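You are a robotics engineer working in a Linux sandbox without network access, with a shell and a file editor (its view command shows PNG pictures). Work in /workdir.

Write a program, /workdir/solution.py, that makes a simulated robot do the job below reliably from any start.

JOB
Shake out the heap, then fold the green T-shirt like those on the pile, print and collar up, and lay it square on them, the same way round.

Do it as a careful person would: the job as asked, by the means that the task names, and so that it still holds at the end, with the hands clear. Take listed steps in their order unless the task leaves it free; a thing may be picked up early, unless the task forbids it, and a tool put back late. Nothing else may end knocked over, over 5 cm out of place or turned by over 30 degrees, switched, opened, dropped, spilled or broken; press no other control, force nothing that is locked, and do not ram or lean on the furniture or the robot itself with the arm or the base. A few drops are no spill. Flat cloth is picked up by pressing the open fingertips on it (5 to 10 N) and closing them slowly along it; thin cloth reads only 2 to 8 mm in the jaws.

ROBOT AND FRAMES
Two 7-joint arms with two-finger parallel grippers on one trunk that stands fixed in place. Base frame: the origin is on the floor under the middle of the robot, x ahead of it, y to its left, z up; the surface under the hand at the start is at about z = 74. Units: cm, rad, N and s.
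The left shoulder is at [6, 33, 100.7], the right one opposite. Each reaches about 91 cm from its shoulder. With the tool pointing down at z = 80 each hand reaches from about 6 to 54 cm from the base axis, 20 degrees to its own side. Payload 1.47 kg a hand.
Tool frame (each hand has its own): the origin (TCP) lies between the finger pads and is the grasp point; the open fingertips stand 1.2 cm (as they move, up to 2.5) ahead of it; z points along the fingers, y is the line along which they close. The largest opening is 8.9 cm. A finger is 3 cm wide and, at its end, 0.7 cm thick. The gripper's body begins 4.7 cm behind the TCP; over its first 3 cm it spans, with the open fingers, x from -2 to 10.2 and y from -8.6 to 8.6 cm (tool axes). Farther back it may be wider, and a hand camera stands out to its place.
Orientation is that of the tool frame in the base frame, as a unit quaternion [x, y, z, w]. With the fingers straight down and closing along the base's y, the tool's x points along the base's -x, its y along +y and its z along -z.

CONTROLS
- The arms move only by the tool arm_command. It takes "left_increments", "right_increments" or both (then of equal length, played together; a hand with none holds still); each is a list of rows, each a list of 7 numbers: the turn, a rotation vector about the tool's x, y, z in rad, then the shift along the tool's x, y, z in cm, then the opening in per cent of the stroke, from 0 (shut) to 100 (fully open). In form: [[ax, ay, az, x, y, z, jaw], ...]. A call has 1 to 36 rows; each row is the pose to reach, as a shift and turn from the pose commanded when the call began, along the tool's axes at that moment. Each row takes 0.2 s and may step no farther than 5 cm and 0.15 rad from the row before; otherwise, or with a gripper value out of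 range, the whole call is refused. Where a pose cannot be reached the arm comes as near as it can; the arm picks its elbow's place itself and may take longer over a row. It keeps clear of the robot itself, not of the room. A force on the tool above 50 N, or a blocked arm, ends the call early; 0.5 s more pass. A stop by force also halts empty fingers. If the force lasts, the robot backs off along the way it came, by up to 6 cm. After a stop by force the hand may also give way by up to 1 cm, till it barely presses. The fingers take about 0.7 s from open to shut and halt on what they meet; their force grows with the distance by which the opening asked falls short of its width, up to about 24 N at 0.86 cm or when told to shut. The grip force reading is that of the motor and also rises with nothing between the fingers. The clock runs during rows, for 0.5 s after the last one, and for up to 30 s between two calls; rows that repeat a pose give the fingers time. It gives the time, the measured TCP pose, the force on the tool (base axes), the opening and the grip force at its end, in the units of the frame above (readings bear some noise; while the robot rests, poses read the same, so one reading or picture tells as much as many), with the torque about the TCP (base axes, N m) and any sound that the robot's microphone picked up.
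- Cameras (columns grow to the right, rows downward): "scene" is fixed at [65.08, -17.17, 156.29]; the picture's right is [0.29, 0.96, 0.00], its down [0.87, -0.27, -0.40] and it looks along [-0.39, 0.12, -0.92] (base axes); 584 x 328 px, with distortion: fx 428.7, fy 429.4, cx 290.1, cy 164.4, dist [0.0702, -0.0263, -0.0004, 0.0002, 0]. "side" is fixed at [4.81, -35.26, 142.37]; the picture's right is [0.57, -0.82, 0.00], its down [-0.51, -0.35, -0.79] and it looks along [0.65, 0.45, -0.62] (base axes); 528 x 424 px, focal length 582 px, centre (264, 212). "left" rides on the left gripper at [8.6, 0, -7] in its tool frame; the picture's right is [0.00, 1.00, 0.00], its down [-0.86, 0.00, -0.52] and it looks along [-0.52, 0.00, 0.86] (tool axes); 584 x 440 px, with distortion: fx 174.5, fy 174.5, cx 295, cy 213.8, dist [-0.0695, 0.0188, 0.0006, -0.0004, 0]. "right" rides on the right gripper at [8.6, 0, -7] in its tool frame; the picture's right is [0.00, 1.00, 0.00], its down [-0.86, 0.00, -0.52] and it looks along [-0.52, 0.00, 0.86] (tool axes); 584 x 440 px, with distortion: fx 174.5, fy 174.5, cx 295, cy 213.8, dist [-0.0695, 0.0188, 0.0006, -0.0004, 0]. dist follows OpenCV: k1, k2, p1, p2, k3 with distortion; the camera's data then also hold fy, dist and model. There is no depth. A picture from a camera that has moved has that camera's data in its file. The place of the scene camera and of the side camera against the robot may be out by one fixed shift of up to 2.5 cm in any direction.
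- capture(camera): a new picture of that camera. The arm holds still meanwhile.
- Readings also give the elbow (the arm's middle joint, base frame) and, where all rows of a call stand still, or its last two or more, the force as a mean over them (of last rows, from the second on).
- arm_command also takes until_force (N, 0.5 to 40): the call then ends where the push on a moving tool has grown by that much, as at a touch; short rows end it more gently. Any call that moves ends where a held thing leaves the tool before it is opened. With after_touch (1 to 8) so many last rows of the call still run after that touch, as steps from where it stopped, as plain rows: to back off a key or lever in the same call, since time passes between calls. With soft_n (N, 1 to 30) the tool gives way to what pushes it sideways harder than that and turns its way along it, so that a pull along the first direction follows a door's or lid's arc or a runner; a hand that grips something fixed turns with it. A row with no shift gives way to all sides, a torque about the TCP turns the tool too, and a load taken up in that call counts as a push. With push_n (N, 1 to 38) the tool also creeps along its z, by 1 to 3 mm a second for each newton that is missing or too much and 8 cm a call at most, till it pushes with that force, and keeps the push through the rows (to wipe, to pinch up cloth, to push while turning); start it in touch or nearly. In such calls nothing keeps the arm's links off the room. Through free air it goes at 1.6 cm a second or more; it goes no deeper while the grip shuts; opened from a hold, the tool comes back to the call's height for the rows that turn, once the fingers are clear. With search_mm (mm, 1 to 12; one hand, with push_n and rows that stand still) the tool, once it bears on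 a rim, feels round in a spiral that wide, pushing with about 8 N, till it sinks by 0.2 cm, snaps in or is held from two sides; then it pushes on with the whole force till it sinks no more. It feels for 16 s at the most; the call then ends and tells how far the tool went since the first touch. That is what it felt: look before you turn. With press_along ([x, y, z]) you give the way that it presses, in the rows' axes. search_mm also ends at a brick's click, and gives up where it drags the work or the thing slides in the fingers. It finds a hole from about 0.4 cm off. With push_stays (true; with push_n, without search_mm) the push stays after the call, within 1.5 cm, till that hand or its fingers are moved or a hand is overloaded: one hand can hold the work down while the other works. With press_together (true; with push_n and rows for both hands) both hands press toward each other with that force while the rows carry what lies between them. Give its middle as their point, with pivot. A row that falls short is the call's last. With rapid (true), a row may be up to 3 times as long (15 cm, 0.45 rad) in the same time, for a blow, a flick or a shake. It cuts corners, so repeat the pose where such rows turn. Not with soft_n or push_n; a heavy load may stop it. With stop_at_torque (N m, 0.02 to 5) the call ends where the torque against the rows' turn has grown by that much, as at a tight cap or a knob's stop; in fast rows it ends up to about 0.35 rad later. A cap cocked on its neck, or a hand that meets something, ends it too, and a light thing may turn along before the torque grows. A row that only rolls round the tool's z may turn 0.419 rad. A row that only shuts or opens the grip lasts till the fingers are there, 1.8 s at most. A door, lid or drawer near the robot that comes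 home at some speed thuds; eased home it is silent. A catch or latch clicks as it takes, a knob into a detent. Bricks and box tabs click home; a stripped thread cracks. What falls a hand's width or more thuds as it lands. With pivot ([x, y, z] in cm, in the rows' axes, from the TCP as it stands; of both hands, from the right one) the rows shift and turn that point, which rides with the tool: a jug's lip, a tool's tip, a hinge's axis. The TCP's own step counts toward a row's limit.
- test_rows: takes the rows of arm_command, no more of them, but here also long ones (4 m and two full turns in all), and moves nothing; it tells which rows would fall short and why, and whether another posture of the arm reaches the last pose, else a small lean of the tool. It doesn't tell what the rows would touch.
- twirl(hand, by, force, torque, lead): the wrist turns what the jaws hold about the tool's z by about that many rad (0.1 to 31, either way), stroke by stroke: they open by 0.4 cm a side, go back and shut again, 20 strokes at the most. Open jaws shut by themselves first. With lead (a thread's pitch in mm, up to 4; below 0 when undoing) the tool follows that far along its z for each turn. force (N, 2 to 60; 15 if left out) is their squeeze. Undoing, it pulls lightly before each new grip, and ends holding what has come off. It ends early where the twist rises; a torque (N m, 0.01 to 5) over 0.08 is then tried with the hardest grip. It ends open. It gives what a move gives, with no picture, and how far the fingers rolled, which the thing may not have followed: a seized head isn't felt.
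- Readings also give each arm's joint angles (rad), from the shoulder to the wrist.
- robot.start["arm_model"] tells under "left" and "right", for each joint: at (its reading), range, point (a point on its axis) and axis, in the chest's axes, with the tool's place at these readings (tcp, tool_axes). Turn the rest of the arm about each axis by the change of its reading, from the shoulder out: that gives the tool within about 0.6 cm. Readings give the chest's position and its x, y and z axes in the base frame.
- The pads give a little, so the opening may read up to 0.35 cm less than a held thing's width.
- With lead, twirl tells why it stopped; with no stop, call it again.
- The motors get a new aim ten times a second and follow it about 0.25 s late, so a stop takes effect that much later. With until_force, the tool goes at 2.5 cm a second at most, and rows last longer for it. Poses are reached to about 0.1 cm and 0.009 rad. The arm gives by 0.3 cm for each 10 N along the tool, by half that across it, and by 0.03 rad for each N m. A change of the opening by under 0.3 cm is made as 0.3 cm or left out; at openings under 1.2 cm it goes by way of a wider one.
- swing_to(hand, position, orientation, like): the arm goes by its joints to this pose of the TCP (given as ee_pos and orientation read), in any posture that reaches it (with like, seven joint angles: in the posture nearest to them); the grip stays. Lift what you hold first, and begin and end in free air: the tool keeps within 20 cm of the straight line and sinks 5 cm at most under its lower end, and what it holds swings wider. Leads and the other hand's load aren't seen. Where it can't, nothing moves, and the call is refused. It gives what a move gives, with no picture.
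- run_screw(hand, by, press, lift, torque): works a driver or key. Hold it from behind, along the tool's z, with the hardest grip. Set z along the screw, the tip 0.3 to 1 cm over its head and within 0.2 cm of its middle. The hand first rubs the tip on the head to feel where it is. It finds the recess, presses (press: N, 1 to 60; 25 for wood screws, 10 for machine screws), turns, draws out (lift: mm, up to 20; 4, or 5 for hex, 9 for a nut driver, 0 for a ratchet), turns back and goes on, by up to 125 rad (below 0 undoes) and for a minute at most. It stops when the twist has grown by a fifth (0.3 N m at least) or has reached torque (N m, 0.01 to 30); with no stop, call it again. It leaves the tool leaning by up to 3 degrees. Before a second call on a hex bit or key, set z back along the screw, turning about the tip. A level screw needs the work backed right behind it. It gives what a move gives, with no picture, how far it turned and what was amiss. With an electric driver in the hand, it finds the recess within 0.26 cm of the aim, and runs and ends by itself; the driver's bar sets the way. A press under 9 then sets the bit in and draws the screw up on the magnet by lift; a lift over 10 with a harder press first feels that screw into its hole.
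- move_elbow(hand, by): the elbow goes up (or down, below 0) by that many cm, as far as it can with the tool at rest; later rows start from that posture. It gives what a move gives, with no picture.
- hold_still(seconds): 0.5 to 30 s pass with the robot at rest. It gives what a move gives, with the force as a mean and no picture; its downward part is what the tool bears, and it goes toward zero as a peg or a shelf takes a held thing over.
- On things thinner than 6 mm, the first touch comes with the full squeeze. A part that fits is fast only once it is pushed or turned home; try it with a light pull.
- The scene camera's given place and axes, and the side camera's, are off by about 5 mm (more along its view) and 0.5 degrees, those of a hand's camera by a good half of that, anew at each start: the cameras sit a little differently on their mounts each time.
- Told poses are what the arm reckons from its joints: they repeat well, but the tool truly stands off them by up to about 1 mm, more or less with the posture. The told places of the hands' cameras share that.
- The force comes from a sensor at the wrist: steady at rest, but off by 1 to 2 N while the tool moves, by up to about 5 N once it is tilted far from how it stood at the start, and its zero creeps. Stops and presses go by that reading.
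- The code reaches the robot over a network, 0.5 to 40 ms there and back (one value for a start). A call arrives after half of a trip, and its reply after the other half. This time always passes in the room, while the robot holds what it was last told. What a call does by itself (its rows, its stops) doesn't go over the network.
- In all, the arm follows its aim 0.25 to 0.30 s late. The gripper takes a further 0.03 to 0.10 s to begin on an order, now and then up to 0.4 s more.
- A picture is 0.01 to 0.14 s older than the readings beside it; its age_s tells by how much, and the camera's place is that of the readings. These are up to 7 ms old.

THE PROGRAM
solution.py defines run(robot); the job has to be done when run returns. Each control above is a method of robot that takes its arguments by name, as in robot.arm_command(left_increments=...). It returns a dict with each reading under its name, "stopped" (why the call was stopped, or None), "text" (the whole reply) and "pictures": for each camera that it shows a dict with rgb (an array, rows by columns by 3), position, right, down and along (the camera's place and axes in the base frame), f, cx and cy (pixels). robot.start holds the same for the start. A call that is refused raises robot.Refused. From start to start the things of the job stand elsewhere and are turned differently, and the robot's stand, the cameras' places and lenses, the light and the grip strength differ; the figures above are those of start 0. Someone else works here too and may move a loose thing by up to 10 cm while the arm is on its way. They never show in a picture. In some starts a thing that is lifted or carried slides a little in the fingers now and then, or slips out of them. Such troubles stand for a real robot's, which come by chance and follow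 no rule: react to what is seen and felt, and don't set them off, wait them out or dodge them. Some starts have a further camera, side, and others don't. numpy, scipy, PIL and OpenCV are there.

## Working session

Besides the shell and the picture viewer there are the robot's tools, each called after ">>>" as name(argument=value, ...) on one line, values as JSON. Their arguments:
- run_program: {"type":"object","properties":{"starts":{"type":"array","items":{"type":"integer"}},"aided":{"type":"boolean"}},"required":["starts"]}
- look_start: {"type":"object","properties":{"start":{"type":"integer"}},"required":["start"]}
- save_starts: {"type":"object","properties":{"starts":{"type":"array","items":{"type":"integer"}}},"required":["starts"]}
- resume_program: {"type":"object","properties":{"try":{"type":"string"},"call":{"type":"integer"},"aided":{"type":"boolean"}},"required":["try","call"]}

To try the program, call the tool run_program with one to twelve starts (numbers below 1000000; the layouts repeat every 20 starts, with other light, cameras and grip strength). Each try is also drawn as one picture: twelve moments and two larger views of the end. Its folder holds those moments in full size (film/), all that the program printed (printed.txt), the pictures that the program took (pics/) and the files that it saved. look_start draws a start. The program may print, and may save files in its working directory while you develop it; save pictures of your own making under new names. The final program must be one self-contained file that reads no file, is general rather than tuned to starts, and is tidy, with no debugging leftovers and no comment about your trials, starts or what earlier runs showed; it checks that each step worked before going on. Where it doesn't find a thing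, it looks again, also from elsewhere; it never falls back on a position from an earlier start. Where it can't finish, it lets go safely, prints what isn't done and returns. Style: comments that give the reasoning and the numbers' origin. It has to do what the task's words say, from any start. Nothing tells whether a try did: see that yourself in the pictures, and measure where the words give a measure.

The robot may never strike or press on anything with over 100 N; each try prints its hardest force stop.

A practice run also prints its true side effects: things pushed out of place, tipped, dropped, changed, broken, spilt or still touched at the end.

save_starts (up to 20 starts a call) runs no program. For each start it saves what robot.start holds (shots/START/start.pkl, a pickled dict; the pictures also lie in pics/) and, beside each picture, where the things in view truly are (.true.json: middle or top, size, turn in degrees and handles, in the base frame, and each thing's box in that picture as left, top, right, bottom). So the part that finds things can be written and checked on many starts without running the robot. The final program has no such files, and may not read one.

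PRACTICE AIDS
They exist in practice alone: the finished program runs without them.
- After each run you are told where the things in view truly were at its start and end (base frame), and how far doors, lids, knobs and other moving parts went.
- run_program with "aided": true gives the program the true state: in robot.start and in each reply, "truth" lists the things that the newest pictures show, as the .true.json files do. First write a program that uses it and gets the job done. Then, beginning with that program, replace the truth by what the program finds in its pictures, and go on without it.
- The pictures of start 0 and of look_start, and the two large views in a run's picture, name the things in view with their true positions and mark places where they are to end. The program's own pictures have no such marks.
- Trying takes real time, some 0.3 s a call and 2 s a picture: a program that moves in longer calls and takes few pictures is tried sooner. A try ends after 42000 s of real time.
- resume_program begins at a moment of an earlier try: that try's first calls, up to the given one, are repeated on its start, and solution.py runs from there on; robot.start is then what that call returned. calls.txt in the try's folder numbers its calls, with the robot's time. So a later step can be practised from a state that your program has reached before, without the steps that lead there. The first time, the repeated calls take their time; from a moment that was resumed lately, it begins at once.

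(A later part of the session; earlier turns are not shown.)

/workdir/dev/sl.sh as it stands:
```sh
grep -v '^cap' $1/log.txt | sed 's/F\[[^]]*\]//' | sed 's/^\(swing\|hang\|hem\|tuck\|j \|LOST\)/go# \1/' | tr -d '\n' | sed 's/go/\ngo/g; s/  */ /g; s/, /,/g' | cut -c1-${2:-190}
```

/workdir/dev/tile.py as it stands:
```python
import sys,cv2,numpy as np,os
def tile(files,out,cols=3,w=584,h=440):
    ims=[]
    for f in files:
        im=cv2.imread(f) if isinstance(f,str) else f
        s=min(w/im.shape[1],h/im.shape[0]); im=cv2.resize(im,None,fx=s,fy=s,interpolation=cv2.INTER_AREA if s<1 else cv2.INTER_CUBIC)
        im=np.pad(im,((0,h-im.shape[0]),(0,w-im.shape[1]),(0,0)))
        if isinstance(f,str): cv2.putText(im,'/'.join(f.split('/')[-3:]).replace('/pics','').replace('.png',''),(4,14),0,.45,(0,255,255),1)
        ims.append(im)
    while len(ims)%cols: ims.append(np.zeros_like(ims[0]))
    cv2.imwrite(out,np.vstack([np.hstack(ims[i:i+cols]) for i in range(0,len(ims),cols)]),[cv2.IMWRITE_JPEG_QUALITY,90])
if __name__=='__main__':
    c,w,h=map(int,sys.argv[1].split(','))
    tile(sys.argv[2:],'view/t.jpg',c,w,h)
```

```bash
cd /workdir; cat dev/exp/lib.py; cat dev/exp/j1.py; cat /tmp/run8.py
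```

```text
import time, numpy as np
from scipy.spatial.transform import Rotation as Rot
HANDS=('left','right'); SG={'left':1,'right':-1}; OTHER={'left':'right','right':'left'}; TABLE=74.
def unit(v): v=np.array(v,float); return v/np.linalg.norm(v)
def way(a): return np.array([np.cos(np.radians(a)),np.sin(np.radians(a))])
def heading(v): return float(np.degrees(np.arctan2(v[1],v[0])))
def tipd(w): return float(np.interp(w,[0,2,3,4,5,6,7,8.9],[2.47,2.56,2.54,2.47,2.35,2.15,1.9,1.24]))
def shoulder(h): return np.array([6,33*SG[h],100.7])
def orient(h,s):
    """s: x,y,z,yaw,lean x,lean y,jaw; more lean away from the shoulder is added where the reach needs it"""
    a=s[:3]-shoulder(h); out=unit(a[:2]); ex=np.arange(0,125,.5); L=np.radians(s[4:6]+ex[:,None]*out)
    R=Rot.from_rotvec(np.c_[L[:,1],-L[:,0],0*ex]); z=R.apply([0,0,-1]); w=a-24.7*z; al=(w*z).sum(1)
    d=np.hypot(al,np.linalg.norm(w-al[:,None]*z,axis=1)-7.6); ok=np.where(d<=max(62.5,d.min()+.7))[0]
    return R[int(ok[0])]*Rot.from_euler('z',s[3],degrees=True)*Rot.from_quat([0,1,0,0])
def reach_lean(h,p,yaw):
    """the least lean about the closing line that brings p within reach"""
    d=way(yaw); d=d*np.sign(d@(np.array(p[:2])-shoulder(h)[:2]))
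    for t in range(0,46):
        z=np.r_[d*np.sin(np.radians(t)),-np.cos(np.radians(t))]; w=np.array(p)-shoulder(h)-24.7*z; al=w@z
        if np.hypot(al,np.linalg.norm(w-al*z)-7.6)<62: break
    return d*t
def at(p=None,z=None,yaw=None,lean=None,jaw=None):
    s=np.full(7,np.nan)
    if p is not None: s[:len(p)]=p
    if z is not None: s[2]=z
    if yaw is not None: s[3]=yaw
    if lean is not None: s[4:6]=lean
    if jaw is not None: s[6]=jaw
    return s
class Lost(Exception): pass
class Bot:
    def __init__(s,robot):
        s.r=robot; s.last=robot.start; s.f=open('log.txt','w'); s.truth=None; s.pile=None; s.shorts=0; s.note(s.last); s.s={}
        for h in HANDS: s.s[h]=np.array([0,0,0,0,0,0,s.last[h+'_grip_width'] if s.last[h+'_grip_force']<8 else 0.]); s.sync(h)
    def sync(s,h):
        p,R=s.pose(h); z=R.apply([0,0,1]); t=np.degrees(np.arccos(min(1,-z[2]))); L=z[:2]/(np.linalg.norm(z[:2])+1e-9)*t
        y=np.degrees((Rot.from_rotvec(np.radians([L[1],-L[0],0])).inv()*R*Rot.from_quat([0,1,0,0]).inv()).as_rotvec()[2]); y0=s.s[h][3]
        s.s[h][:6]=[*p,(y-y0+180)%360-180+y0,*L]
    def plain(s,h,t):
        q=s.last[h+'_joint angles']
        if abs(q[2])<.6 and abs(q[4])<1.2: return
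        t=np.where(np.isnan(t),s.s[h],t); az=heading(t[:2]-shoulder(h)[:2]); like=[-SG[h]*np.radians(az),-.2,0,1.7,0,1.6,np.radians(SG[h]*(t[3]-az)-180)]; tb=s.last['t']
        try: s.last=s.r.swing_to(hand=h,position=t[:3].tolist(),orientation=orient(h,t).as_quat().tolist(),like=[float(x) for x in like])
        except s.r.Refused as e: s.log('     !! swing refused',e); return
        s.s[h][3]=t[3]; s.sync(h); s.log('swing',h,q,'->',s.last[h+'_joint angles'],'dt %.1f'%(s.last['t']-tb))
    def held(s,*hs):
        for h in hs:
            if not .1<s.last[h+'_grip_width']<2.5: s.log('LOST',h); raise Lost(h)
    def log(s,*a): print(*a,file=s.f,flush=True)
    def note(s,r):
        for t in r.get('truth') or []:
            if t['name']=='green t-shirt': s.truth=t
            if t['name'].startswith('folded') and t['centre'][2]>76: s.pile=t
    def pose(s,h): return np.array(s.last[h+'_ee_pos'],float), Rot.from_quat(s.last[h+'_orientation'])
    def p(s,h): return s.s[h][:3].copy()
    def go(s,*legs,step=10,**kw):
        hs=[h for h in HANDS if any(h in l for l in legs)]; cur={h:s.s[h] for h in hs}; track={h:[] for h in hs}
        if 'push_n' not in kw and 'until_force' not in kw: kw['rapid']=True
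        turn=.36 if 'rapid' in kw else .14
        for l in legs:
            nx={h:np.where(np.isnan(l.get(h,at())),cur[h],l.get(h,at())) for h in hs}; st=l.get('step',step); n=l.get('n',1)
            while True:
                t=np.arange(n+1)/n
                if l.get('ease'): t=.3*t+.7*t*t*(3-2*t)
                S={h:cur[h]+t[:,None]*(nx[h]-cur[h]) for h in hs}; R={h:[orient(h,x) for x in S[h]] for h in hs}
                k=max(max(np.linalg.norm(np.diff(S[h][:,:3],axis=0),axis=1).max()/st,np.abs(np.diff(S[h][:,3])).max()/22,max((a.inv()*b).magnitude() for a,b in zip(R[h],R[h][1:]))/turn) for h in hs)
                if k<=1.0001: break
                n=max(n+1,int(n*min(k,3)*.9))
            for h in hs: track[h]+=list(zip(S[h][1:],R[h][1:]))
            cur=nx
        N=len(track[hs[0]])
        for a in range(0,N,36):
            rows={}
            for h in hs:
                p0,R0=s.pose(h); T=track[h][a:a+36]; s.s[h]=T[-1][0].copy()
                rows[h+'_increments']=[[*map(float,(R0.inv()*R).as_rotvec()),*map(float,R0.inv().apply(x[:3]-p0)),float(np.clip(x[6]/8.9*100,0,100))] for x,R in T]
            t0=time.time(); tb=s.last['t']; L=s.last=s.r.arm_command(**rows,**kw); off={h:np.linalg.norm(s.pose(h)[0]-s.s[h][:3]) for h in hs}
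            s.log('go',min(36,N-a),[k for k in kw if k!='rapid'] or '','real %.0f'%(time.time()-t0),'t %.1f'%L['t'],'dt %.1f'%(L['t']-tb),'STOP '+str(L['stopped']) if L['stopped'] else '',
                  *['\n     %s %s%s F%s w%s q%s'%(h[0],np.round(L[h+'_ee_pos'],1).tolist(),' OFF %.1f'%off[h] if off[h]>.7 else '',np.round(L[h+'_ft_force'],1).tolist(),L[h+'_grip_width'],np.round(L[h+'_joint angles'],1).tolist()) for h in hs],
                  *['\n     !! '+x for x in L['text'].split('\n') if x and ': [' not in x and not x.startswith(('t:','left_','right_','stopped'))])
            short=L['stopped'] or 'out of reach' in L['text']
            for h in hs:
                if short:
                    if h+'_increments' in rows: k=int(np.argmin([np.linalg.norm(x[:3]-s.pose(h)[0])+20*(R.inv()*s.pose(h)[1]).magnitude() for x,R in track[h][a:a+36]])); s.s[h][3]=track[h][a+k][0][3]
                    s.sync(h)
                elif off[h]>.7 or 'push_n' in kw: s.s[h][:3]=s.pose(h)[0]
            if short: s.shorts+=1; break
        return s.last
    def cap(s,*cs):
        P={}
        for c in cs:
            if c not in s.r.start['pictures'] and c=='side': continue
            r=s.r.capture(camera=c); s.note(r); P[c]=r['pictures'][c]
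        t=s.truth; s.log('cap',*cs,t and [t[k] for k in ('own_corners','neck','lies_open','top_z')]); return P
def pinch(b,T,w=5,z=TABLE,f=7,n=4,hop=9):
    """T: hand -> (xy, yaw[, lean])"""
    def tcp(h,t,up):
        s=np.array([*t[0][:2],z+2.5,t[1],*(t[2] if len(t)>2 else reach_lean(h,[*t[0][:2],z+2.5],t[1])),w]); R=orient(h,s); zt=R.apply([0,0,1]); xt=R.apply([1,0,0])
        corner=zt*tipd(w)-xt*np.sign(xt[2])*1.5*min(1,abs(xt[2])*6); s[:2]-=(zt*tipd(w)+(corner-zt*tipd(w))*.5)[:2]; s[2]=z-zt[2]*tipd(w)+1.5*abs(xt[2])+up; return s
    b.go({h:tcp(h,t,hop) for h,t in T.items()},dict({h:tcp(h,t,2) for h,t in T.items()},n=2),{h:tcp(h,t,.9) for h,t in T.items()})
    b.cap(*T)
    b.go(dict({h:at() for h in T},n=3),*[{h:at(b.p(h)+[.03*(k%2),0,0],jaw=w*(1-k/n)) for h in T} for k in range(1,n+1)],push_n=f)
    for h in T:
        if b.last[h+'_grip_width']>1.8: b.go({h:at(jaw=0)})
    b.cap(*T)
def pair(c,ang,D,z,yaws=(None,None),lean=(None,None),**kw):
    """the right hand lies in direction ang from the left"""
    c=np.array(c,float); return dict(left=at(c-way(ang)*D/2,z,yaws[0],lean[0]),right=at(c+way(ang)*D/2,z,yaws[1],lean[1]),**kw)
def look(b,x=44):
    T=dict(left=at([x,8,120],yaw=10,lean=(8,0),jaw=8.9),right=at([x,-32,120],yaw=-35,lean=(8,0),jaw=8.9)); b.go(T,step=13)
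    for h in HANDS: b.plain(h,T[h])
    b.cap('left','right','scene','side')
def release(b,back=(0,0),w=3.5):
    b.go(dict({h:at(b.p(h)+[0,0,.1],jaw=w) for h in HANDS},n=2),dict({h:at(b.p(h)+[*back,3]) for h in HANDS},n=2),{h:at(b.p(h)+[*back,12]) for h in HANDS})
def C(b): return np.array(b.truth['own_corners'])
def near(y,ref): return (y-ref+90)%180-90+ref
def unfold(b,V):
    b.plain('right',at([40,-32,118],yaw=-35,lean=(8,0))); look(b,38)
    c=C(b); d=unit(np.array(b.truth['centre'][:2])-c[2,:2])
    pinch(b,{'left':(c[2,:2]+1.5*d,near(heading(d)-90,95))},w=5,z=TABLE+.5,hop=14)
    az=V['az']; top=np.array([52,6,163.]); ln=way(az)*V['pitch']; side=way(az-90)
    b.go(dict(left=at(z=100),right=at(yaw=-110)),dict(left=at(top,yaw=90,lean=(0,0)),right=at([*(top[:2]-way(az)*27+side*7),100],yaw=az-360,lean=ln,jaw=8.9),ease=True),dict(left=at(),n=3),step=13)
    b.cap('right','scene','side'); b.held('left')
    b.go(dict(right=at(b.p('right')-[*side*14,0]),n=2)); b.cap('right','scene','side')
    for k in range(3):
        c=C(b); t=c[np.argmin(c[:,2])]; b.log('hang',np.linalg.norm(t-top),np.argmin(c[:,2])); zt=orient('right',b.s['right']).apply([0,0,1])
        b.go(dict(right=at(t+[0,0,1.2]-zt*11,jaw=8.9))); b.cap('right','scene','side')
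        c=C(b); t=c[np.argmin(c[:,2])]; L=np.linalg.norm(t-top)
        b.go(dict(right=at(t+[0,0,V['above']+k*.7]+zt*.3),n=3)); b.cap('right','side'); b.go(dict(right=at(b.p('right')+[0,0,.1],jaw=0),n=4)); b.cap('right')
        if b.last['right_grip_width']>1.5: b.go(dict(right=at(jaw=0)))
        if b.last['right_grip_width']>.1: break
    D=L-V['slack']; y0=-41+D/2
    b.go(dict(right=at([46,-14,104],lean=way(az)*55),left=at([46,22,146])),pair((40,y0),-90,D,122,(90,-270),((0,0),(0,0))),dict(left=at(),n=2)); b.cap('left','right','scene','side'); b.held(*HANDS)
    b.go(pair((48,y0),-90,D,113),pair((76,y0),-90,D,80),step=7)
    b.go(dict(right=at(b.p('right')+[0,0,.1],jaw=4),n=2),dict(right=at(z=94)),dict(right=at([38,-28,118],yaw=-40,lean=(8,0),jaw=8.9))); b.plain('right',at()); b.cap('right','scene','side')
def sleeves(b,V):
    c=C(b); d=unit(np.array(b.truth['centre'][:2])-c[3,:2])
    pinch(b,{'right':(c[3,:2]+1.8*d,near(heading(d)-90,-110))},w=5); D=V['Ds']; y0=-15
    b.go(dict(right=at(z=90),left=at(z=92)),pair((36,y0),-90,D,130,(90,-90),((0,0),(0,0)),ease=True),dict(left=at(),n=2)); b.cap('scene','side','right'); b.held(*HANDS)
    b.go(pair((44,y0),-90,D,121),pair((80,y0),-90,D,80),step=8); release(b); look(b,42)
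def hem(b,V):
    c=C(b)[:2,:2]; c=c[np.argsort(-c[:,1])]; a=heading(c[1]-c[0]); v=way(a); u=way(a+90); i=V['hin0']; tw=V['tw']; yaws=lambda a:(a+180-tw,a+tw); b.log('hem',c,np.linalg.norm(c[1]-c[0]))
    pinch(b,dict(left=(c[0]+v*i+u*i,yaws(a)[0]),right=(c[1]-v*i+u*i,yaws(a)[1])),w=5)
    D=47.2-2*i+V['taut']; hold=lambda x,z,ln=0,y=-12,**k:pair((x,y),-90,D,z,yaws(-90),((ln,0),(ln,0)),**k)
    b.go(hold(48,104),hold(44,144,ease=True),step=12); b.cap('scene','side'); b.held(*HANDS)
    if V['shake']: b.go(*[hold(44,z,step=15) for z in (154,154,141,141,154,154,141,141)],hold(44,142,n=2)); b.cap('scene','side')
    b.go(hold(V['x0'],141,ease=True),hold(V['x0'],141,n=2),hold(V['x0']+6,132),hold(83,81),hold(V['x1'],78),step=8)
    b.cap('scene'); release(b); look(b,44); b.go(dict(left=at([62,8,118]),right=at([62,-32,118]))); b.cap('left','right')
def frame(b):
    c=C(b)[:,:2]; n=np.array(b.truth['neck'][:2]); u=unit((c[0]+c[1])/2-n); v=np.array([-u[1],u[0]])
    return n-u*3.5,u,v,v@(c[1]-c[0])>0
def tuck(b,V):
    top,u,v,up=frame(b); Lt=V['Lt']; m=top+u*Lt; D=2*V['lat3']; a=heading(u)-90; yaws=lambda a:(a+180,a); H=V['H']; b.log('tuck',top,u,up)
    pinch(b,dict(left=(m-way(a)*D/2,yaws(a)[0]),right=(m+way(a)*D/2,yaws(a)[1])),w=V['w3'])
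    hold=lambda s,z,**kw:pair(m-u*s,a,D+V['taut3'],TABLE+z,yaws(a),((0,0),(0,0)),**kw)
    b.go(hold(H*.25,H*.55),hold(V['back'],H),hold(V['back']-2,H+1),step=5); b.cap('scene','side','left')
    b.go(hold(V['back']-H+10,9),hold(-V['pull'],3),step=5); b.cap('scene','side','left')
    release(b,u*1,3); look(b,46); return heading(-u)%360,
def jfinal(b,V,th):
    c=C(b)[:,:2]; n=np.array(b.truth['neck'][:2]); e=way(th); r=way(th-90); top=n+e*3.5; h=(top-(c[0]+c[1])/2)@e; L=(64+h)/2-.6; W=V['W']
    v1=max(h+V['hin'],6); v2=L-V['fin']; D=v2-v1; b.log('j',top,h,L,D)
    yaws=lambda a:(a+V['ly'],a-180+V['ry']); li=V['li']
    pinch(b,dict(left=(top+r*W/2-e*v1,yaws(th)[0],-e*li),right=(top+r*W/2-e*v2,yaws(th)[1],e*li)),w=V['w4'])
    P=b.pile; pc=np.array(P['centre'][:2]); B=P['yaw']+90; eB=way(B); nrm=way(B+90); Z=77.3; off=L/2-(v1+v2)/2; edge=pc-nrm*W/2+eB*off; mid=top+r*W/2-e*(v1+v2)/2; D+=V['taut4']
    def hold(s,z,ll,lr,**k):
        t=np.radians([ll,lr]); c=[edge+nrm*(s-2.5*np.sin(x))+eB*g*D/2 for x,g in zip(t,(1,-1))]
        return dict({h:at(c[i],Z+z+2.5*np.cos(t[i]),yaws(B)[i],nrm*(ll,lr)[i]-eB*li*SG[h]) for i,h in enumerate(HANDS)},**k)
    air=lambda c,a,z,**k:pair(c,a-180,D,z,yaws(a),(-way(a)*li,way(a)*li),**k); H=V['H4']; q=mid-r*14; g=edge-nrm*10
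    b.go(air(mid-r*2,th,84),air(q,th,126),step=9); b.cap('scene','side')
    b.go(*[air(q+(g-q)*t,th+(B-th)*t,126+6*min(1,3*t)) for t in np.linspace(0,1,11)[1:]],hold(V['s4']-6,H+4,0,35,ease=True),hold(V['s4']-6,H+4,0,35,n=3),step=9); b.cap('scene','side','left','right')
    b.go(hold(V['s4'],H,0,45),hold(W+V['over4'],V['h4'],0,V['rollm']),step=5); b.cap('left','right','scene','side')
    b.go(hold(W-3,V['h4']-7,0,V['rollm']),hold(3,4,V['roll4']*.5,V['roll4']),hold(V['end4'],1.5,V['roll4'],V['roll4']),step=4); b.cap('left','right','scene','side')
    release(b,-nrm*3*V['roll4']/45,2.5); look(b); b.go(dict(left=at([*(pc-[8,0]),108]))); b.cap('left')
BASE=dict(az=100,ly=0,ry=0,pitch=75,above=1.2,slack=3,flipyaw=0,Ds=56,hin0=2,tw=0,taut=-.5,shake=1,x0=26,x1=85.5,Lt=35.5,lat3=21,w3=5,taut3=0,H=31,back=20,pull=8,
 W=27.6,hin=1.2,fin=2.5,li=8,w4=5,taut4=0,H4=48,s4=4,over4=0,h4=26,rollm=60,roll4=30,end4=0)
def run(robot):
    b=Bot(robot); V=dict(BASE,li=0,end4=3); k=LANE[int(round(robot.start['left_ee_pos'][0]*100))]; V.update(VAR[k]); b.log(k,VAR[k])
    for attempt in range(2):
        try:
            unfold(b,V); sleeves(b,V); hem(b,V); r=tuck(b,V); jfinal(b,V,*r); return
        except Lost as e:
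            print('lost',e,b.last['t'])
            if b.last['t']>26: return
            b.go({h:at(jaw=8.9) for h in HANDS}); look(b)
VAR=[{},dict(H=39,back=26,w4=7,above=2),dict(end4=1,roll4=0,shake=0,Lt=34.5,Ds=62),dict(hin=2.2,w4=4,taut4=1,roll4=45,pitch=65),dict(over4=2,h4=22,taut=.5,hin0=1.5),dict(ly=15,fin=3.5,lat3=19.5,H=28,back=17,above=2)]
LANE={4502:0,4540:1,4570:2,4198:3,3721:4,3776:5}
```

```bash
cd /workdir; for s in 13 14 15 17 19; do echo == $s; ls -la --time-style=full-iso runs/008_start$s | head; ls runs/008_start$s/pics | wc -l; cat runs/008_start$s/printed.txt | tail -5; bash dev/sl.sh runs/008_start$s | tail -4 | cut -c1-250; done; cat runs/008_start18/printed.txt; ls runs/008_start18/pics | grep png | tr '\n' ' '
```

```text
== 13
total 36
drwxr-xr-x  4 agent agent  4096 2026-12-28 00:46:37.234305925 +0000 .
drwxr-xr-x 45 agent agent  4096 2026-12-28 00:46:36.310305886 +0000 ..
drwxr-xr-x  2 agent agent  4096 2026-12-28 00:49:10.008872295 +0000 .link
-rw-r--r--  1 agent agent   600 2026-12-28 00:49:10.002312369 +0000 log.txt
drwxr-xr-x  2 agent agent  4096 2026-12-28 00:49:09.988963071 +0000 pics
-rw-r--r--  1 agent agent     0 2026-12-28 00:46:36.698305903 +0000 printed.txt
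-rw-r--r--  1 agent agent 14128 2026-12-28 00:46:36.129538502 +0000 solution.py
18
0 {}
go 2 real 5 t 1.9 dt 1.9 l [38.0,8.0,120.0] w8.88 q[0.5,-0.3,0.2,1.7,-0.0,1.6,-2.3] r [38.0,-32.0,119.9] w8.88 q[0.9,-0.7,-0.5,1.9,-0.3,1.7,-2.1]
go 10 real 141 t 5.2 dt 3.3 l [61.8,3.4,77.8] w5.0 q[0.5,0.8,0.0,1.5,-0.0,0.9,-0.1]
== 14
total 36
drwxr-xr-x  4 agent agent  4096 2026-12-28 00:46:36.282305885 +0000 .
drwxr-xr-x 45 agent agent  4096 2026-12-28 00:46:36.310305886 +0000 ..
drwxr-xr-x  2 agent agent  4096 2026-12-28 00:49:19.762236541 +0000 .link
-rw-r--r--  1 agent agent   770 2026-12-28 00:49:19.754312780 +0000 log.txt
drwxr-xr-x  2 agent agent  4096 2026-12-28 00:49:19.736809493 +0000 pics
-rw-r--r--  1 agent agent     0 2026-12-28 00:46:35.054305833 +0000 printed.txt
-rw-r--r--  1 agent agent 14128 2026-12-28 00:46:34.220134567 +0000 solution.py
18
1 {'H': 39,'back': 26,'w4': 7,'above': 2}
go# swing right [1.513,-0.815,-0.883,2.079,-0.6,1.641,-2.374] -> [0.241,-0.517,-0.131,1.937,-0.086,1.58,-2.414] dt 2.3
go 2 real 4 t 4.0 dt 1.7 l [38.1,8.0,119.9] w8.89 q[0.5,-0.2,0.1,1.7,-0.1,1.6,-2.3] r [38.0,-32.1,120.0] w8.89 q[0.2,-0.6,-0.1,1.9,-0.1,1.7,-2.4]
go 10 real 146 t 7.5 dt 3.5 l [61.8,3.5,77.9] w4.99 q[0.5,0.8,0.0,1.5,-0.0,0.9,-0.1]
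== 15
total 36
drwxr-xr-x  4 agent agent  4096 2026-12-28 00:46:37.378305931 +0000 .
drwxr-xr-x 45 agent agent  4096 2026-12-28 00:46:36.310305886 +0000 ..
drwxr-xr-x  2 agent agent  4096 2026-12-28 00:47:53.146625029 +0000 .link
-rw-r--r--  1 agent agent   654 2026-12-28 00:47:53.138309127 +0000 log.txt
drwxr-xr-x  2 agent agent  4096 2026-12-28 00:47:53.100615796 +0000 pics
-rw-r--r--  1 agent agent     0 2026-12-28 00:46:36.870305910 +0000 printed.txt
-rw-r--r--  1 agent agent 14128 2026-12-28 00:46:36.314706815 +0000 solution.py
18
2 {'end4': 1,'roll4': 0,'shake': 0,'Lt': 34.5,'Ds': 62}
go 2 real 3 t 1.0 dt 1.0 l [38.1,8.1,119.9] w8.89 q[0.5,-0.3,0.1,1.7,-0.1,1.6,-2.3] r [38.1,-32.1,119.9] w8.89 q[0.8,-0.7,-0.4,1.9,-0.3,1.7,-2.2]
go 10 real 65 t 3.8 dt 2.8 l [61.7,3.4,77.8] w5.0 q[0.5,0.8,0.0,1.5,-0.0,0.9,-0.1]
== 17
total 36
drwxr-xr-x  4 agent agent  4096 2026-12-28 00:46:36.378305889 +0000 .
drwxr-xr-x 45 agent agent  4096 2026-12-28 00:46:36.310305886 +0000 ..
drwxr-xr-x  2 agent agent  4096 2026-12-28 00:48:14.477688006 +0000 .link
-rw-r--r--  1 agent agent   787 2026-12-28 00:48:14.470310026 +0000 log.txt
drwxr-xr-x  2 agent agent  4096 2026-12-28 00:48:14.456190891 +0000 pics
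-rw-r--r--  1 agent agent     0 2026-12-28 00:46:35.624119121 +0000 printed.txt
-rw-r--r--  1 agent agent 14128 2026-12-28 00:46:34.978304069 +0000 solution.py
18
3 {'hin': 2.2,'w4': 4,'taut4': 1,'roll4': 45,'pitch': 65}
go# swing right [1.429,-0.464,-0.859,2.121,-0.354,1.351,-2.435] -> [0.244,-0.518,-0.14,1.937,-0.08,1.58,-2.419] dt 2.1
go 2 real 3 t 3.2 dt 1.1 l [38.0,7.9,120.1] w8.87 q[0.7,-0.2,-0.0,1.7,-0.1,1.6,-2.3] r [38.0,-32.1,120.0] w8.87 q[0.2,-0.6,-0.1,1.9,-0.1,1.7,-2.4]
go 10 real 79 t 6.1 dt 2.9 l [45.9,-14.5,77.8] w4.96 q[0.9,0.7,0.0,1.6,-0.0,0.9,0.3]
== 19
total 36
drwxr-xr-x  4 agent agent  4096 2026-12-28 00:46:36.298305886 +0000 .
drwxr-xr-x 45 agent agent  4096 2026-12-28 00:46:36.310305886 +0000 ..
drwxr-xr-x  2 agent agent  4096 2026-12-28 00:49:04.716871170 +0000 .link
-rw-r--r--  1 agent agent   797 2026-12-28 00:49:04.710312146 +0000 log.txt
drwxr-xr-x  2 agent agent  4096 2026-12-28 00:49:04.699469208 +0000 pics
-rw-r--r--  1 agent agent     0 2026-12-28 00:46:35.210641515 +0000 printed.txt
-rw-r--r--  1 agent agent 14128 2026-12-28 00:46:34.552165844 +0000 solution.py
18
5 {'ly': 15,'fin': 3.5,'lat3': 19.5,'H': 28,'back': 17,'above': 2}
go# swing right [1.349,-0.654,-0.796,2.203,-0.456,1.445,-2.414] -> [0.239,-0.517,-0.134,1.937,-0.08,1.58,-2.424] dt 2.0
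go 1 real 4 t 3.6 dt 1.6 l [38.1,8.0,119.9] w8.89 q[0.9,-0.3,-0.1,1.7,-0.1,1.6,-2.2] r [38.0,-32.0,120.0] w8.89 q[0.2,-0.6,-0.1,1.9,-0.1,1.7,-2.4]
go 10 real 130 t 7.0 dt 3.4 l [45.9,-14.4,77.8] w5.04 q[0.9,0.7,-0.1,1.6,0.1,0.9,0.3]
000_left.png 000_right.png 000_scene.png 000_side.png 003_left.png 004_right.png 005_scene.png 006_side.png 008_left.png 011_left.png 014_right.png 015_scene.png 016_side.png 018_right.png 019_scene.png 020_side.png 022_right.png 023_scene.png 024_side.png 026_right.png 027_side.png 030_right.png 032_left.png 033_right.png 034_scene.png 035_side.png 039_right.png 040_scene.png 041_side.png 043_right.png 046_right.png 048_scene.png 049_side.png 050_right.png 055_left.png 056_right.png 057_scene.png 058_side.png 060_left.png 061_right.png 064_left.png 065_right.png 067_scene.png 068_side.png 070_scene.png 071_side.png 073_scene.png 076_left.png 077_right.png 078_scene.png 079_side.png 081_left.png 082_right.png 084_left.png 085_right.png 088_left.png 089_right.png 091_scene.png 092_side.png 093_left.png 095_scene.png 096_side.png 097_left.png 101_left.png 102_right.png 103_scene.png 104_side.png 106_left.png 107_right.png 110_left.png 111_right.png 113_scene.png 114_side.png 116_scene.png 117_side.png 118_left.png 119_right.png 121_left.png 122_right.png 123_scene.png 124_side.png 126_left.png 127_right.png 128_scene.png 129_side.png 134_left.png 135_right.png 136_scene.png 137_side.png 139_left.png 
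```

View /workdir/runs/008_start18/film.png

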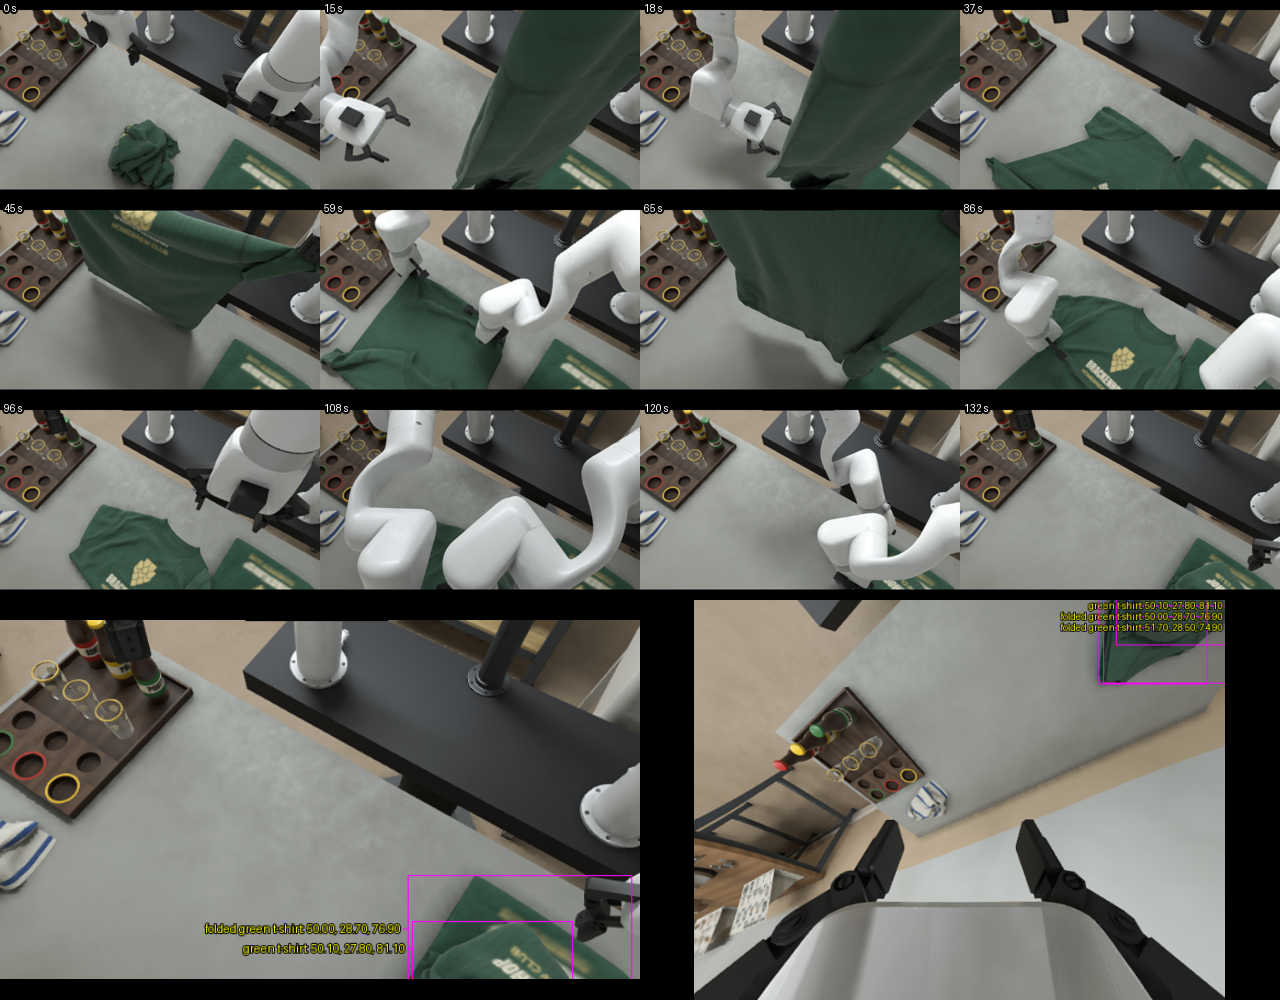

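```bash
cd /workdir; ls runs; for d in runs/00[1-6]_*; do if [ -f $d/log.txt ]; then echo == $d; grep -o "real [0-9]*" $d/log.txt | awk '{if($2>m)m=$2; s+=$2} END{print "max",m,"sum",s,"n",NR}'; fi; done; ls -la runs/008_start13/.link; cat runs/008_start18/calls.txt | head -30; grep -A3 "OFF 27" runs/008_start18/log.txt
```

```text
002_start0
003_start1
003_start10
003_start11
003_start12
003_start2
003_start3
003_start4
003_start5
003_start6
003_start7
003_start8
003_start9
004_start0
004_start1
004_start2
004_start3
004_start4
004_start5
005_start0
005_start1
005_start2
005_start3
005_start5
005_start7
006_start0
006_start16
006_start2
006_start3
006_start6
006_start7
007_start0
007_start16
007_start2
007_start3
007_start6
007_start7
008_start13
008_start14
008_start15
008_start17
008_start18
008_start19
== runs/004_start0
max 11 sum 86 n 14
== runs/004_start1
max 9 sum 68 n 15
== runs/004_start2
max 8 sum 42 n 8
== runs/004_start3
max 9 sum 52 n 7
== runs/004_start4
max 12 sum 42 n 5
== runs/004_start5
max 7 sum 24 n 5
== runs/005_start0
max 374 sum 2094 n 14
== runs/005_start1
max 349 sum 1794 n 15
== runs/005_start2
max 273 sum 1630 n 15
== runs/005_start3
max 240 sum 1206 n 15
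== runs/005_start5
max 398 sum 1389 n 20
== runs/005_start7
max 437 sum 1454 n 16
== runs/006_start0
max 14 sum 256 n 34
== runs/006_start16
max 169 sum 426 n 31
== runs/006_start2
max 15 sum 110 n 20
== runs/006_start3
max 135 sum 400 n 34
== runs/006_start6
max 141 sum 422 n 34
== runs/006_start7
max 140 sum 377 n 29
total 76
drwxr-xr-x 2 agent agent 4096 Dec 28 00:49 .
drwxr-xr-x 4 agent agent 4096 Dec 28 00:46 ..
-rw-r--r-- 1 agent agent 3764 Jan  1  1970 answer0
-rw-r--r-- 1 agent agent 2124 Jan  1  1970 answer1
-rw-r--r-- 1 agent agent  407 Jan  1  1970 answer2
-rw-r--r-- 1 agent agent  409 Jan  1  1970 answer3
-rw-r--r-- 1 agent agent  409 Jan  1  1970 answer4
-rw-r--r-- 1 agent agent  407 Jan  1  1970 answer5
-rw-r--r-- 1 agent agent 2273 Jan  1  1970 answer6
-rw-r--r-- 1 agent agent  694 Jan  1  1970 answer7
-rw-r--r-- 1 agent agent  671 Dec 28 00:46 call1
-rw-r--r-- 1 agent agent   62 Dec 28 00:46 call2
-rw-r--r-- 1 agent agent   63 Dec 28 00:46 call3
-rw-r--r-- 1 agent agent   63 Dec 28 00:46 call4
-rw-r--r-- 1 agent agent   62 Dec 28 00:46 call5
-rw-r--r-- 1 agent agent 1541 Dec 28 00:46 call6
-rw-r--r-- 1 agent agent   62 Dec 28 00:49 call7
-rw-r--r-- 1 agent agent 1156 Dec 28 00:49 call8
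-rw-r--r-- 1 agent agent    5 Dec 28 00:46 pid
-rw-r--r-- 1 agent agent    0 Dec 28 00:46 up
1 2.0 s swing_to
2 3.6 s arm_command
3 3.6 s capture
4 3.6 s capture
5 3.6 s capture
6 3.7 s capture
7 6.3 s arm_command
8 6.3 s capture
9 10.1 s arm_command
10 10.1 s capture
11 15.2 s arm_command
12 15.3 s capture
13 15.3 s capture
14 15.3 s capture
15 16.5 s arm_command
16 16.6 s capture
17 16.6 s capture
18 16.6 s capture
19 18.3 s arm_command
20 18.4 s capture
21 18.4 s capture
22 18.4 s capture
23 19.7 s arm_command
24 19.7 s capture
25 19.8 s capture
26 27.7 s arm_command
27 27.7 s capture
28 30.1 s arm_command
29 30.1 s capture
30 30.1 s capture
     l [61.5, 2.3, 100.1] OFF 27.1 F[-7.3, 13.0, 0.5] w0.76 q[0.6, 0.6, -0.1, 1.2, 0.1, 1.4, 0.3] 
     r [78.2, -2.8, 99.7] OFF 27.1 F[7.5, -14.5, -2.0] w0.0 q[0.1, 0.9, 0.6, 1.0, -0.5, 0.9, -2.3] 
     !! left hand out of reach, approached as far as the arm can: row 3 (row 3: the arm would meet the other arm; short by 0.3 cm and 0.0 rad)
cap scene side [[[54.7, -12.6, 75.0], [57.1, 1.3, 87.2], [64.3, 11.5, 84.5], [51.1, -20.5, 74.1]], [46.9, 6.2, 81.7], 0.24, 99.6]
go 18  real 159 t 113.2 dt 5.1  
```

```bash
cd /workdir; P=runs/008_start18/pics; python3 dev/tile.py 3,584,440 $P/003_left.png $P/008_left.png $P/011_left.png $P/014_right.png $P/015_scene.png $P/016_side.png $P/018_right.png $P/022_right.png $P/026_right.png; nproc; free -g
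```

```text
2
               total        used        free      shared  buff/cache   available
Mem:               3           0           3           0           0           3
Swap:              0           0           0
```

View /workdir/view/t.jpg

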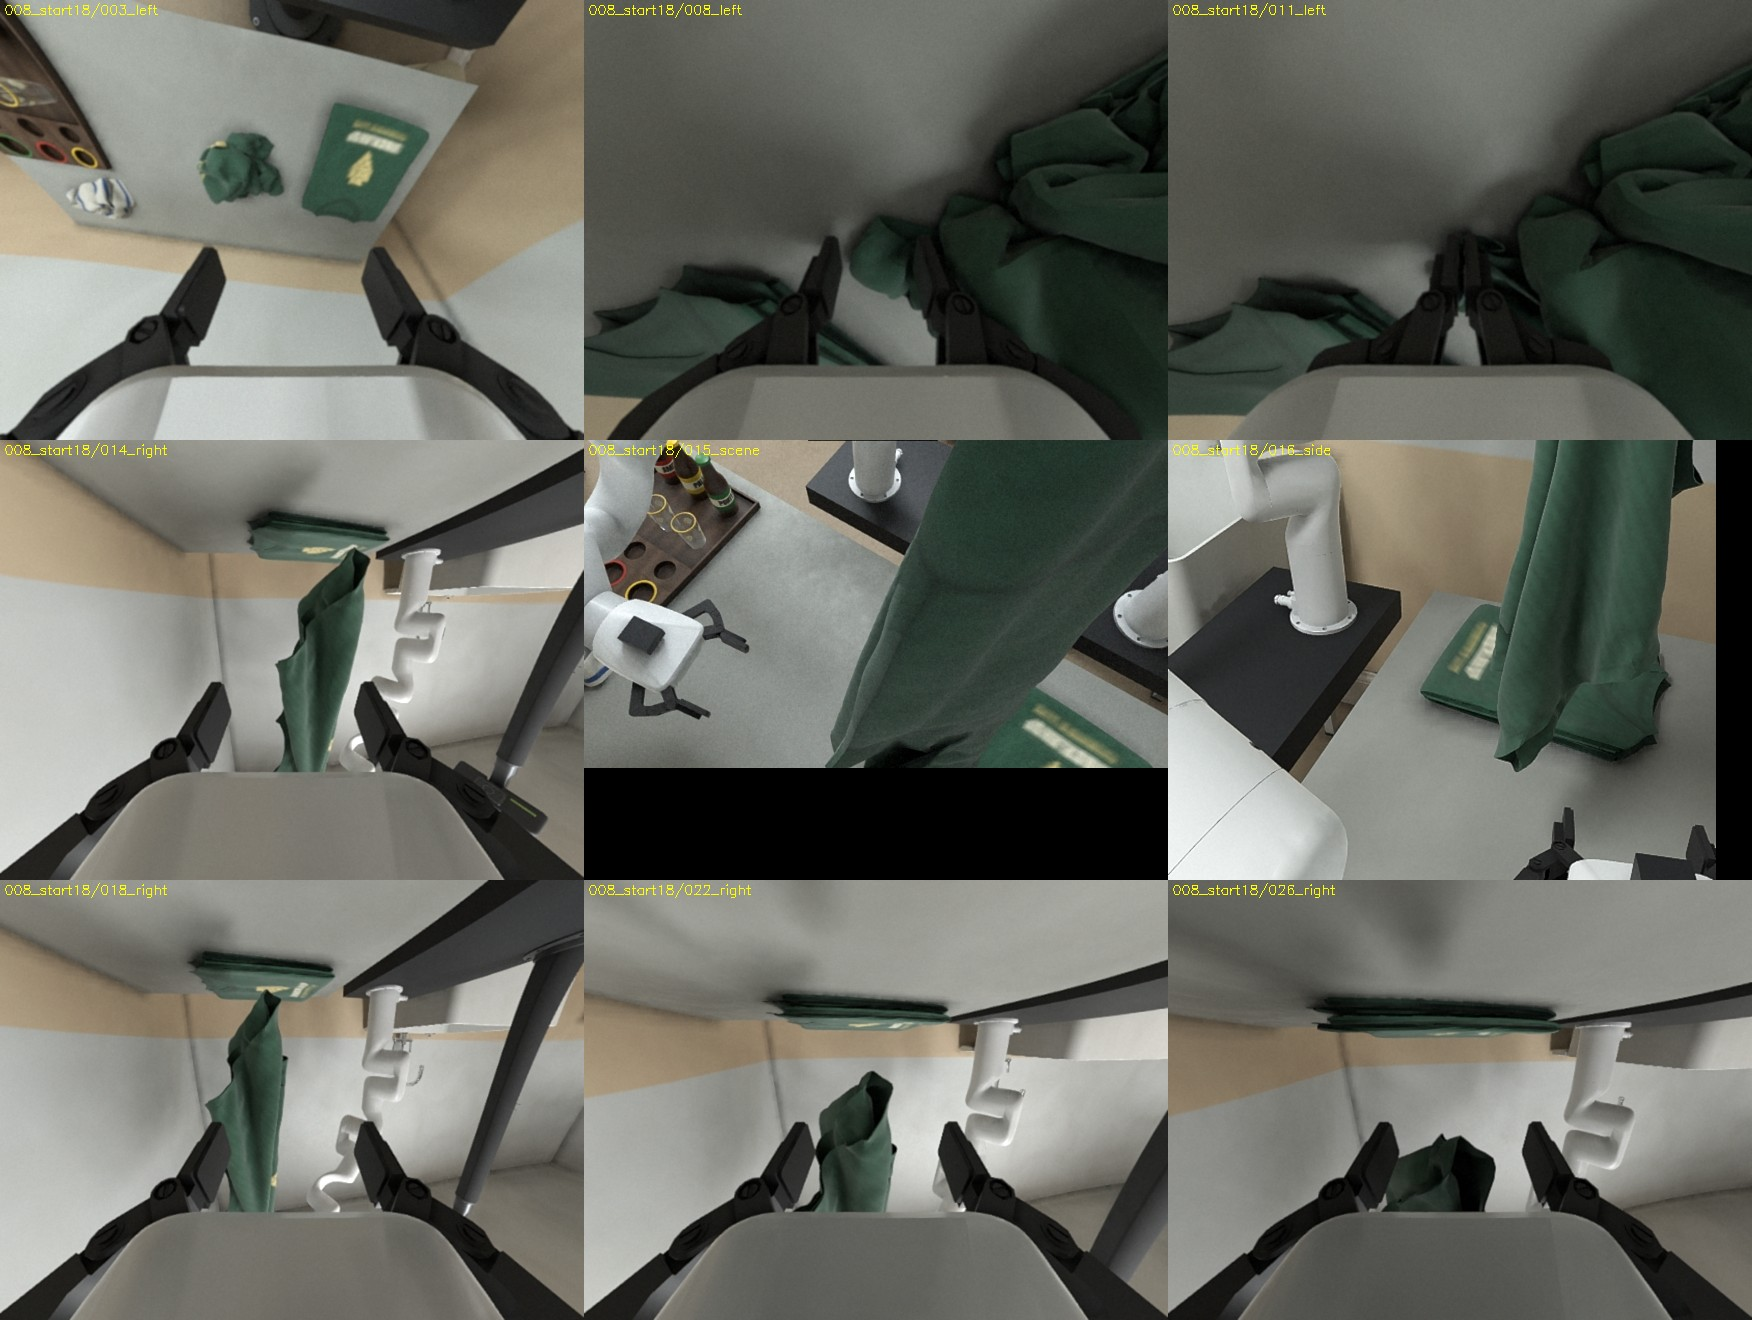

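```bash
cd /workdir; cat runs/008_start13/.link/call8; echo; cat runs/008_start13/.link/answer6 | head -c 2300; echo; cat dev/orth.py dev/geo.py
```

```text
{"name": "arm_command", "input": {"left_increments": [[0.0024848397743268027, 0.0013507520615423498, -0.007179414023470469, 0.020295685693187255, -0.1225582990696121, 0.019667716554243823, 56.179775280898866], [0.0024848397743268027, 0.0013507520615423498, -0.007179414023470469, 0.020295685693187255, -0.1225582990696121, 0.019667716554243823, 56.179775280898866], [0.0024848397743268027, 0.0013507520615423498, -0.007179414023470469, 0.020295685693187255, -0.1225582990696121, 0.019667716554243823, 56.179775280898866], [0.0024848397743268027, 0.0013507520615423498, -0.007179414023470469, 0.04535415280012877, -0.1390527723157245, 0.019593026637382598, 42.13483146067416], [0.0024848397743268027, 0.0013507520615423498, -0.007179414023470469, 0.020295685693187255, -0.1225582990696121, 0.019667716554243823, 28.089887640449433], [0.0024848397743268027, 0.0013507520615423498, -0.007179414023470469, 0.04535415280012877, -0.1390527723157245, 0.019593026637382598, 14.044943820224717], [0.0024848397743268027, 0.0013507520615423498, -0.007179414023470469, 0.020295685693187255, -0.1225582990696121, 0.019667716554243823, 0.0]], "push_n": 7}, "slept": 0.0}
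{"stopped": null, "text": "t: 5.2\nleft_ee_pos: [61.8, 3.45, 77.77]\nleft_orientation: [0.958, -0.287, -0.001, 0.001]\nleft_ft_force: [0.0, 0.1, -0.3]\nleft_torque: [-0.01, -0.01, 0.0]\nleft_grip_width: 5.0\nleft_grip_force: 0.0\nleft_joint angles: [0.464, 0.77, 0.03, 1.485, -0.026, 0.888, -0.079]\nleft_elbow: [27.5, 22.1, 118.11]\nright_ee_pos: [38.01, -31.95, 119.96]\nright_orientation: [0.299, 0.952, 0.021, 0.068]\nright_ft_force: [0.2, 0.2, -0.8]\nright_torque: [-0.03, 0.01, 0.0]\nright_grip_width: 8.88\nright_grip_force: 0.0\nright_joint angles: [0.855, -0.658, -0.45, 1.887, -0.339, 1.721, -2.136]\nright_elbow: [-1.61, -45.21, 126.78]\nleft joints allow a turn about the tool's z of: [3.316, -3.491]\nchest position: [-0.0, -0.01, 100.71]\nchest axes: [[1.0, 0.0, 0.0], [0.0, 1.0, 0.0], [0.0, 0.0, 1.0]]", "t": 5.2, "left_ee_pos": [61.8, 3.45, 77.77], "left_orientation": [0.958, -0.287, -0.001, 0.001], "left_ft_force": [0.0, 0.1, -0.3], "left_torque": [-0.01, -0.01, 0.0], "left_grip_width": 5.0, "left_grip_force": 0.0, "left_joint angles": [0.464, 0.77, 0.03, 1.485, -0.026, 0.888, -0.079], "left_elbow": [27.5, 22.1, 118.11], "right_ee_pos": [38.01, -31.95, 119.96], "right_orientation": [0.299, 0.952, 0.021, 0.068], "right_ft_force": [0.2, 0.2, -0.8], "right_torque": [-0.03, 0.01, 0.0], "right_grip_width": 8.88, "right_grip_force": 0.0, "right_joint angles": [0.855, -0.658, -0.45, 1.887, -0.339, 1.721, -2.136], "right_elbow": [-1.61, -45.21, 126.78], "left joints allow a turn about the tool's z of": [3.316, -3.491], "chest position": [-0.0, -0.01, 100.71], "chest axes": [[1.0, 0.0, 0.0], [0.0, 1.0, 0.0], [0.0, 0.0, 1.0]], "truth": [{"name": "green t-shirt", "centre": [54.7, -7.7, 78.3], "corners": [[46.1, 2.3, 74.2], [48.3, -15.3, 80.1], [63.7, -14.8, 74.3], [61.0, 6.9,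 75.0]], "top_z": 88.4, "own_corners": [[64.0, -6.9, 74.4], [53.6, -9.6, 74.2], [62.6, 4.9, 75.3], [61.5, -13.7, 74.1]], "lies_open": 0.12, "neck": [43.7, -4.6, 74.5]}, {"name": "folded green t-shirt", "centre": [52.5, 24.3, 76.9], "size": [28.6, 37.2, 2.0], "yaw": -95.0, "tilt": 0, "foot_top_z": [76.0, 77.9]}, {"name": "folded green t-shirt", "centre": [54.2, 24.0, 74.9], "size": [28.6, 37.2, 2.0], "yaw": -97.0, "tilt": 0, "foot_top_z": [73.6, 76.2]}], "pictures": {}}
import sys; sys.path.insert(0,'/workdir/dev')
from geo import *; from tile import tile
k=dict(x=(15,100),y=(-60,45),s=6); ims=[]
for f in sys.argv[2:]:
    im=grid(ortho(load(f),74.4,**k),**k); im=np.clip(im.astype(float)*1.25,0,255).astype(np.uint8)[:,:,::-1].copy()
    cv2.putText(im,f.replace('runs/','').replace('/pics',''),(30,30),0,.5,(0,255,255),1); ims.append(im)
tile(ims,'view/t.jpg',int(sys.argv[1]),630,510)
import numpy as np, cv2, json, pickle
def project(p, P):
    P=np.asarray(P,float); d=P-np.asarray(p['position'])
    x=d@np.asarray(p['right']); y=d@np.asarray(p['down']); z=d@np.asarray(p['along'])
    zz=np.maximum(z,1e-3); a=x/zz; b=y/zz
    k=p.get('dist'); ok=z>1
    if k is not None:
        k1,k2,p1,p2,k3=k; r2=a*a+b*b
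        ok&=r2<(6.5 if p['f']<250 else 1.3)
        s=1+k1*r2+k2*r2**2+k3*r2**3
        a,b=a*s+2*p1*a*b+p2*(r2+2*a*a), b*s+p1*(r2+2*b*b)+2*p2*a*b
    u=p['f']*a+p['cx']; v=p.get('fy',p['f'])*b+p['cy']
    return np.stack([np.where(ok,u,-1e4),np.where(ok,v,-1e4)],-1)
def ortho(p,z=74,x=(10,95),y=(-90,60),s=6):
    X,Y=np.meshgrid(x[1]-(np.arange(int((x[1]-x[0])*s))+.5)/s, y[1]-(np.arange(int((y[1]-y[0])*s))+.5)/s,indexing='ij')
    uv=project(p,np.stack([X,Y,np.full_like(X,z)],-1)).astype(np.float32)
    return cv2.remap(p['rgb'],uv[...,0],uv[...,1],cv2.INTER_CUBIC)
def grid(im,x=(10,95),y=(-90,60),s=6):
    im=im.copy()
    for v in range(int(np.ceil(x[0]/10))*10,int(x[1])+1,10):
        r=int((x[1]-v)*s); ov=im.copy(); cv2.line(ov,(0,r),(im.shape[1],r),(255,255,0),1); im=cv2.addWeighted(ov,.35,im,.65,0); cv2.putText(im,str(v),(2,r-2),0,.4,(255,255,0),1)
    for v in range(int(np.ceil(y[0]/10))*10,int(y[1])+1,10):
        c=int((y[1]-v)*s); ov=im.copy(); cv2.line(ov,(c,0),(c,im.shape[0]),(255,255,0),1); im=cv2.addWeighted(ov,.35,im,.65,0); cv2.putText(im,str(v),(c+2,12),0,.4,(255,255,0),1)
    return im
def load(png):
    p=json.load(open(png[:-4]+'.json')); p['rgb']=cv2.imread(png)[:,:,::-1].copy(); return p
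def save(name,rgb): cv2.imwrite(name,rgb[:,:,::-1])
```

```bash
cd /workdir; P=runs/008_start18/pics; python3 dev/orth.py 3 $P/039_right.png $P/040_scene.png $P/041_side.png $P/055_left.png $P/056_right.png $P/057_scene.png $P/076_left.png $P/077_right.png $P/078_scene.png; cp view/t.jpg view/a.jpg; python3 dev/orth.py 3 $P/081_left.png $P/082_right.png $P/079_side.png $P/101_left.png $P/102_right.png $P/103_scene.png $P/104_side.png $P/134_left.png $P/139_left.png; cp view/t.jpg view/b.jpg
```

```text
(no output)
```

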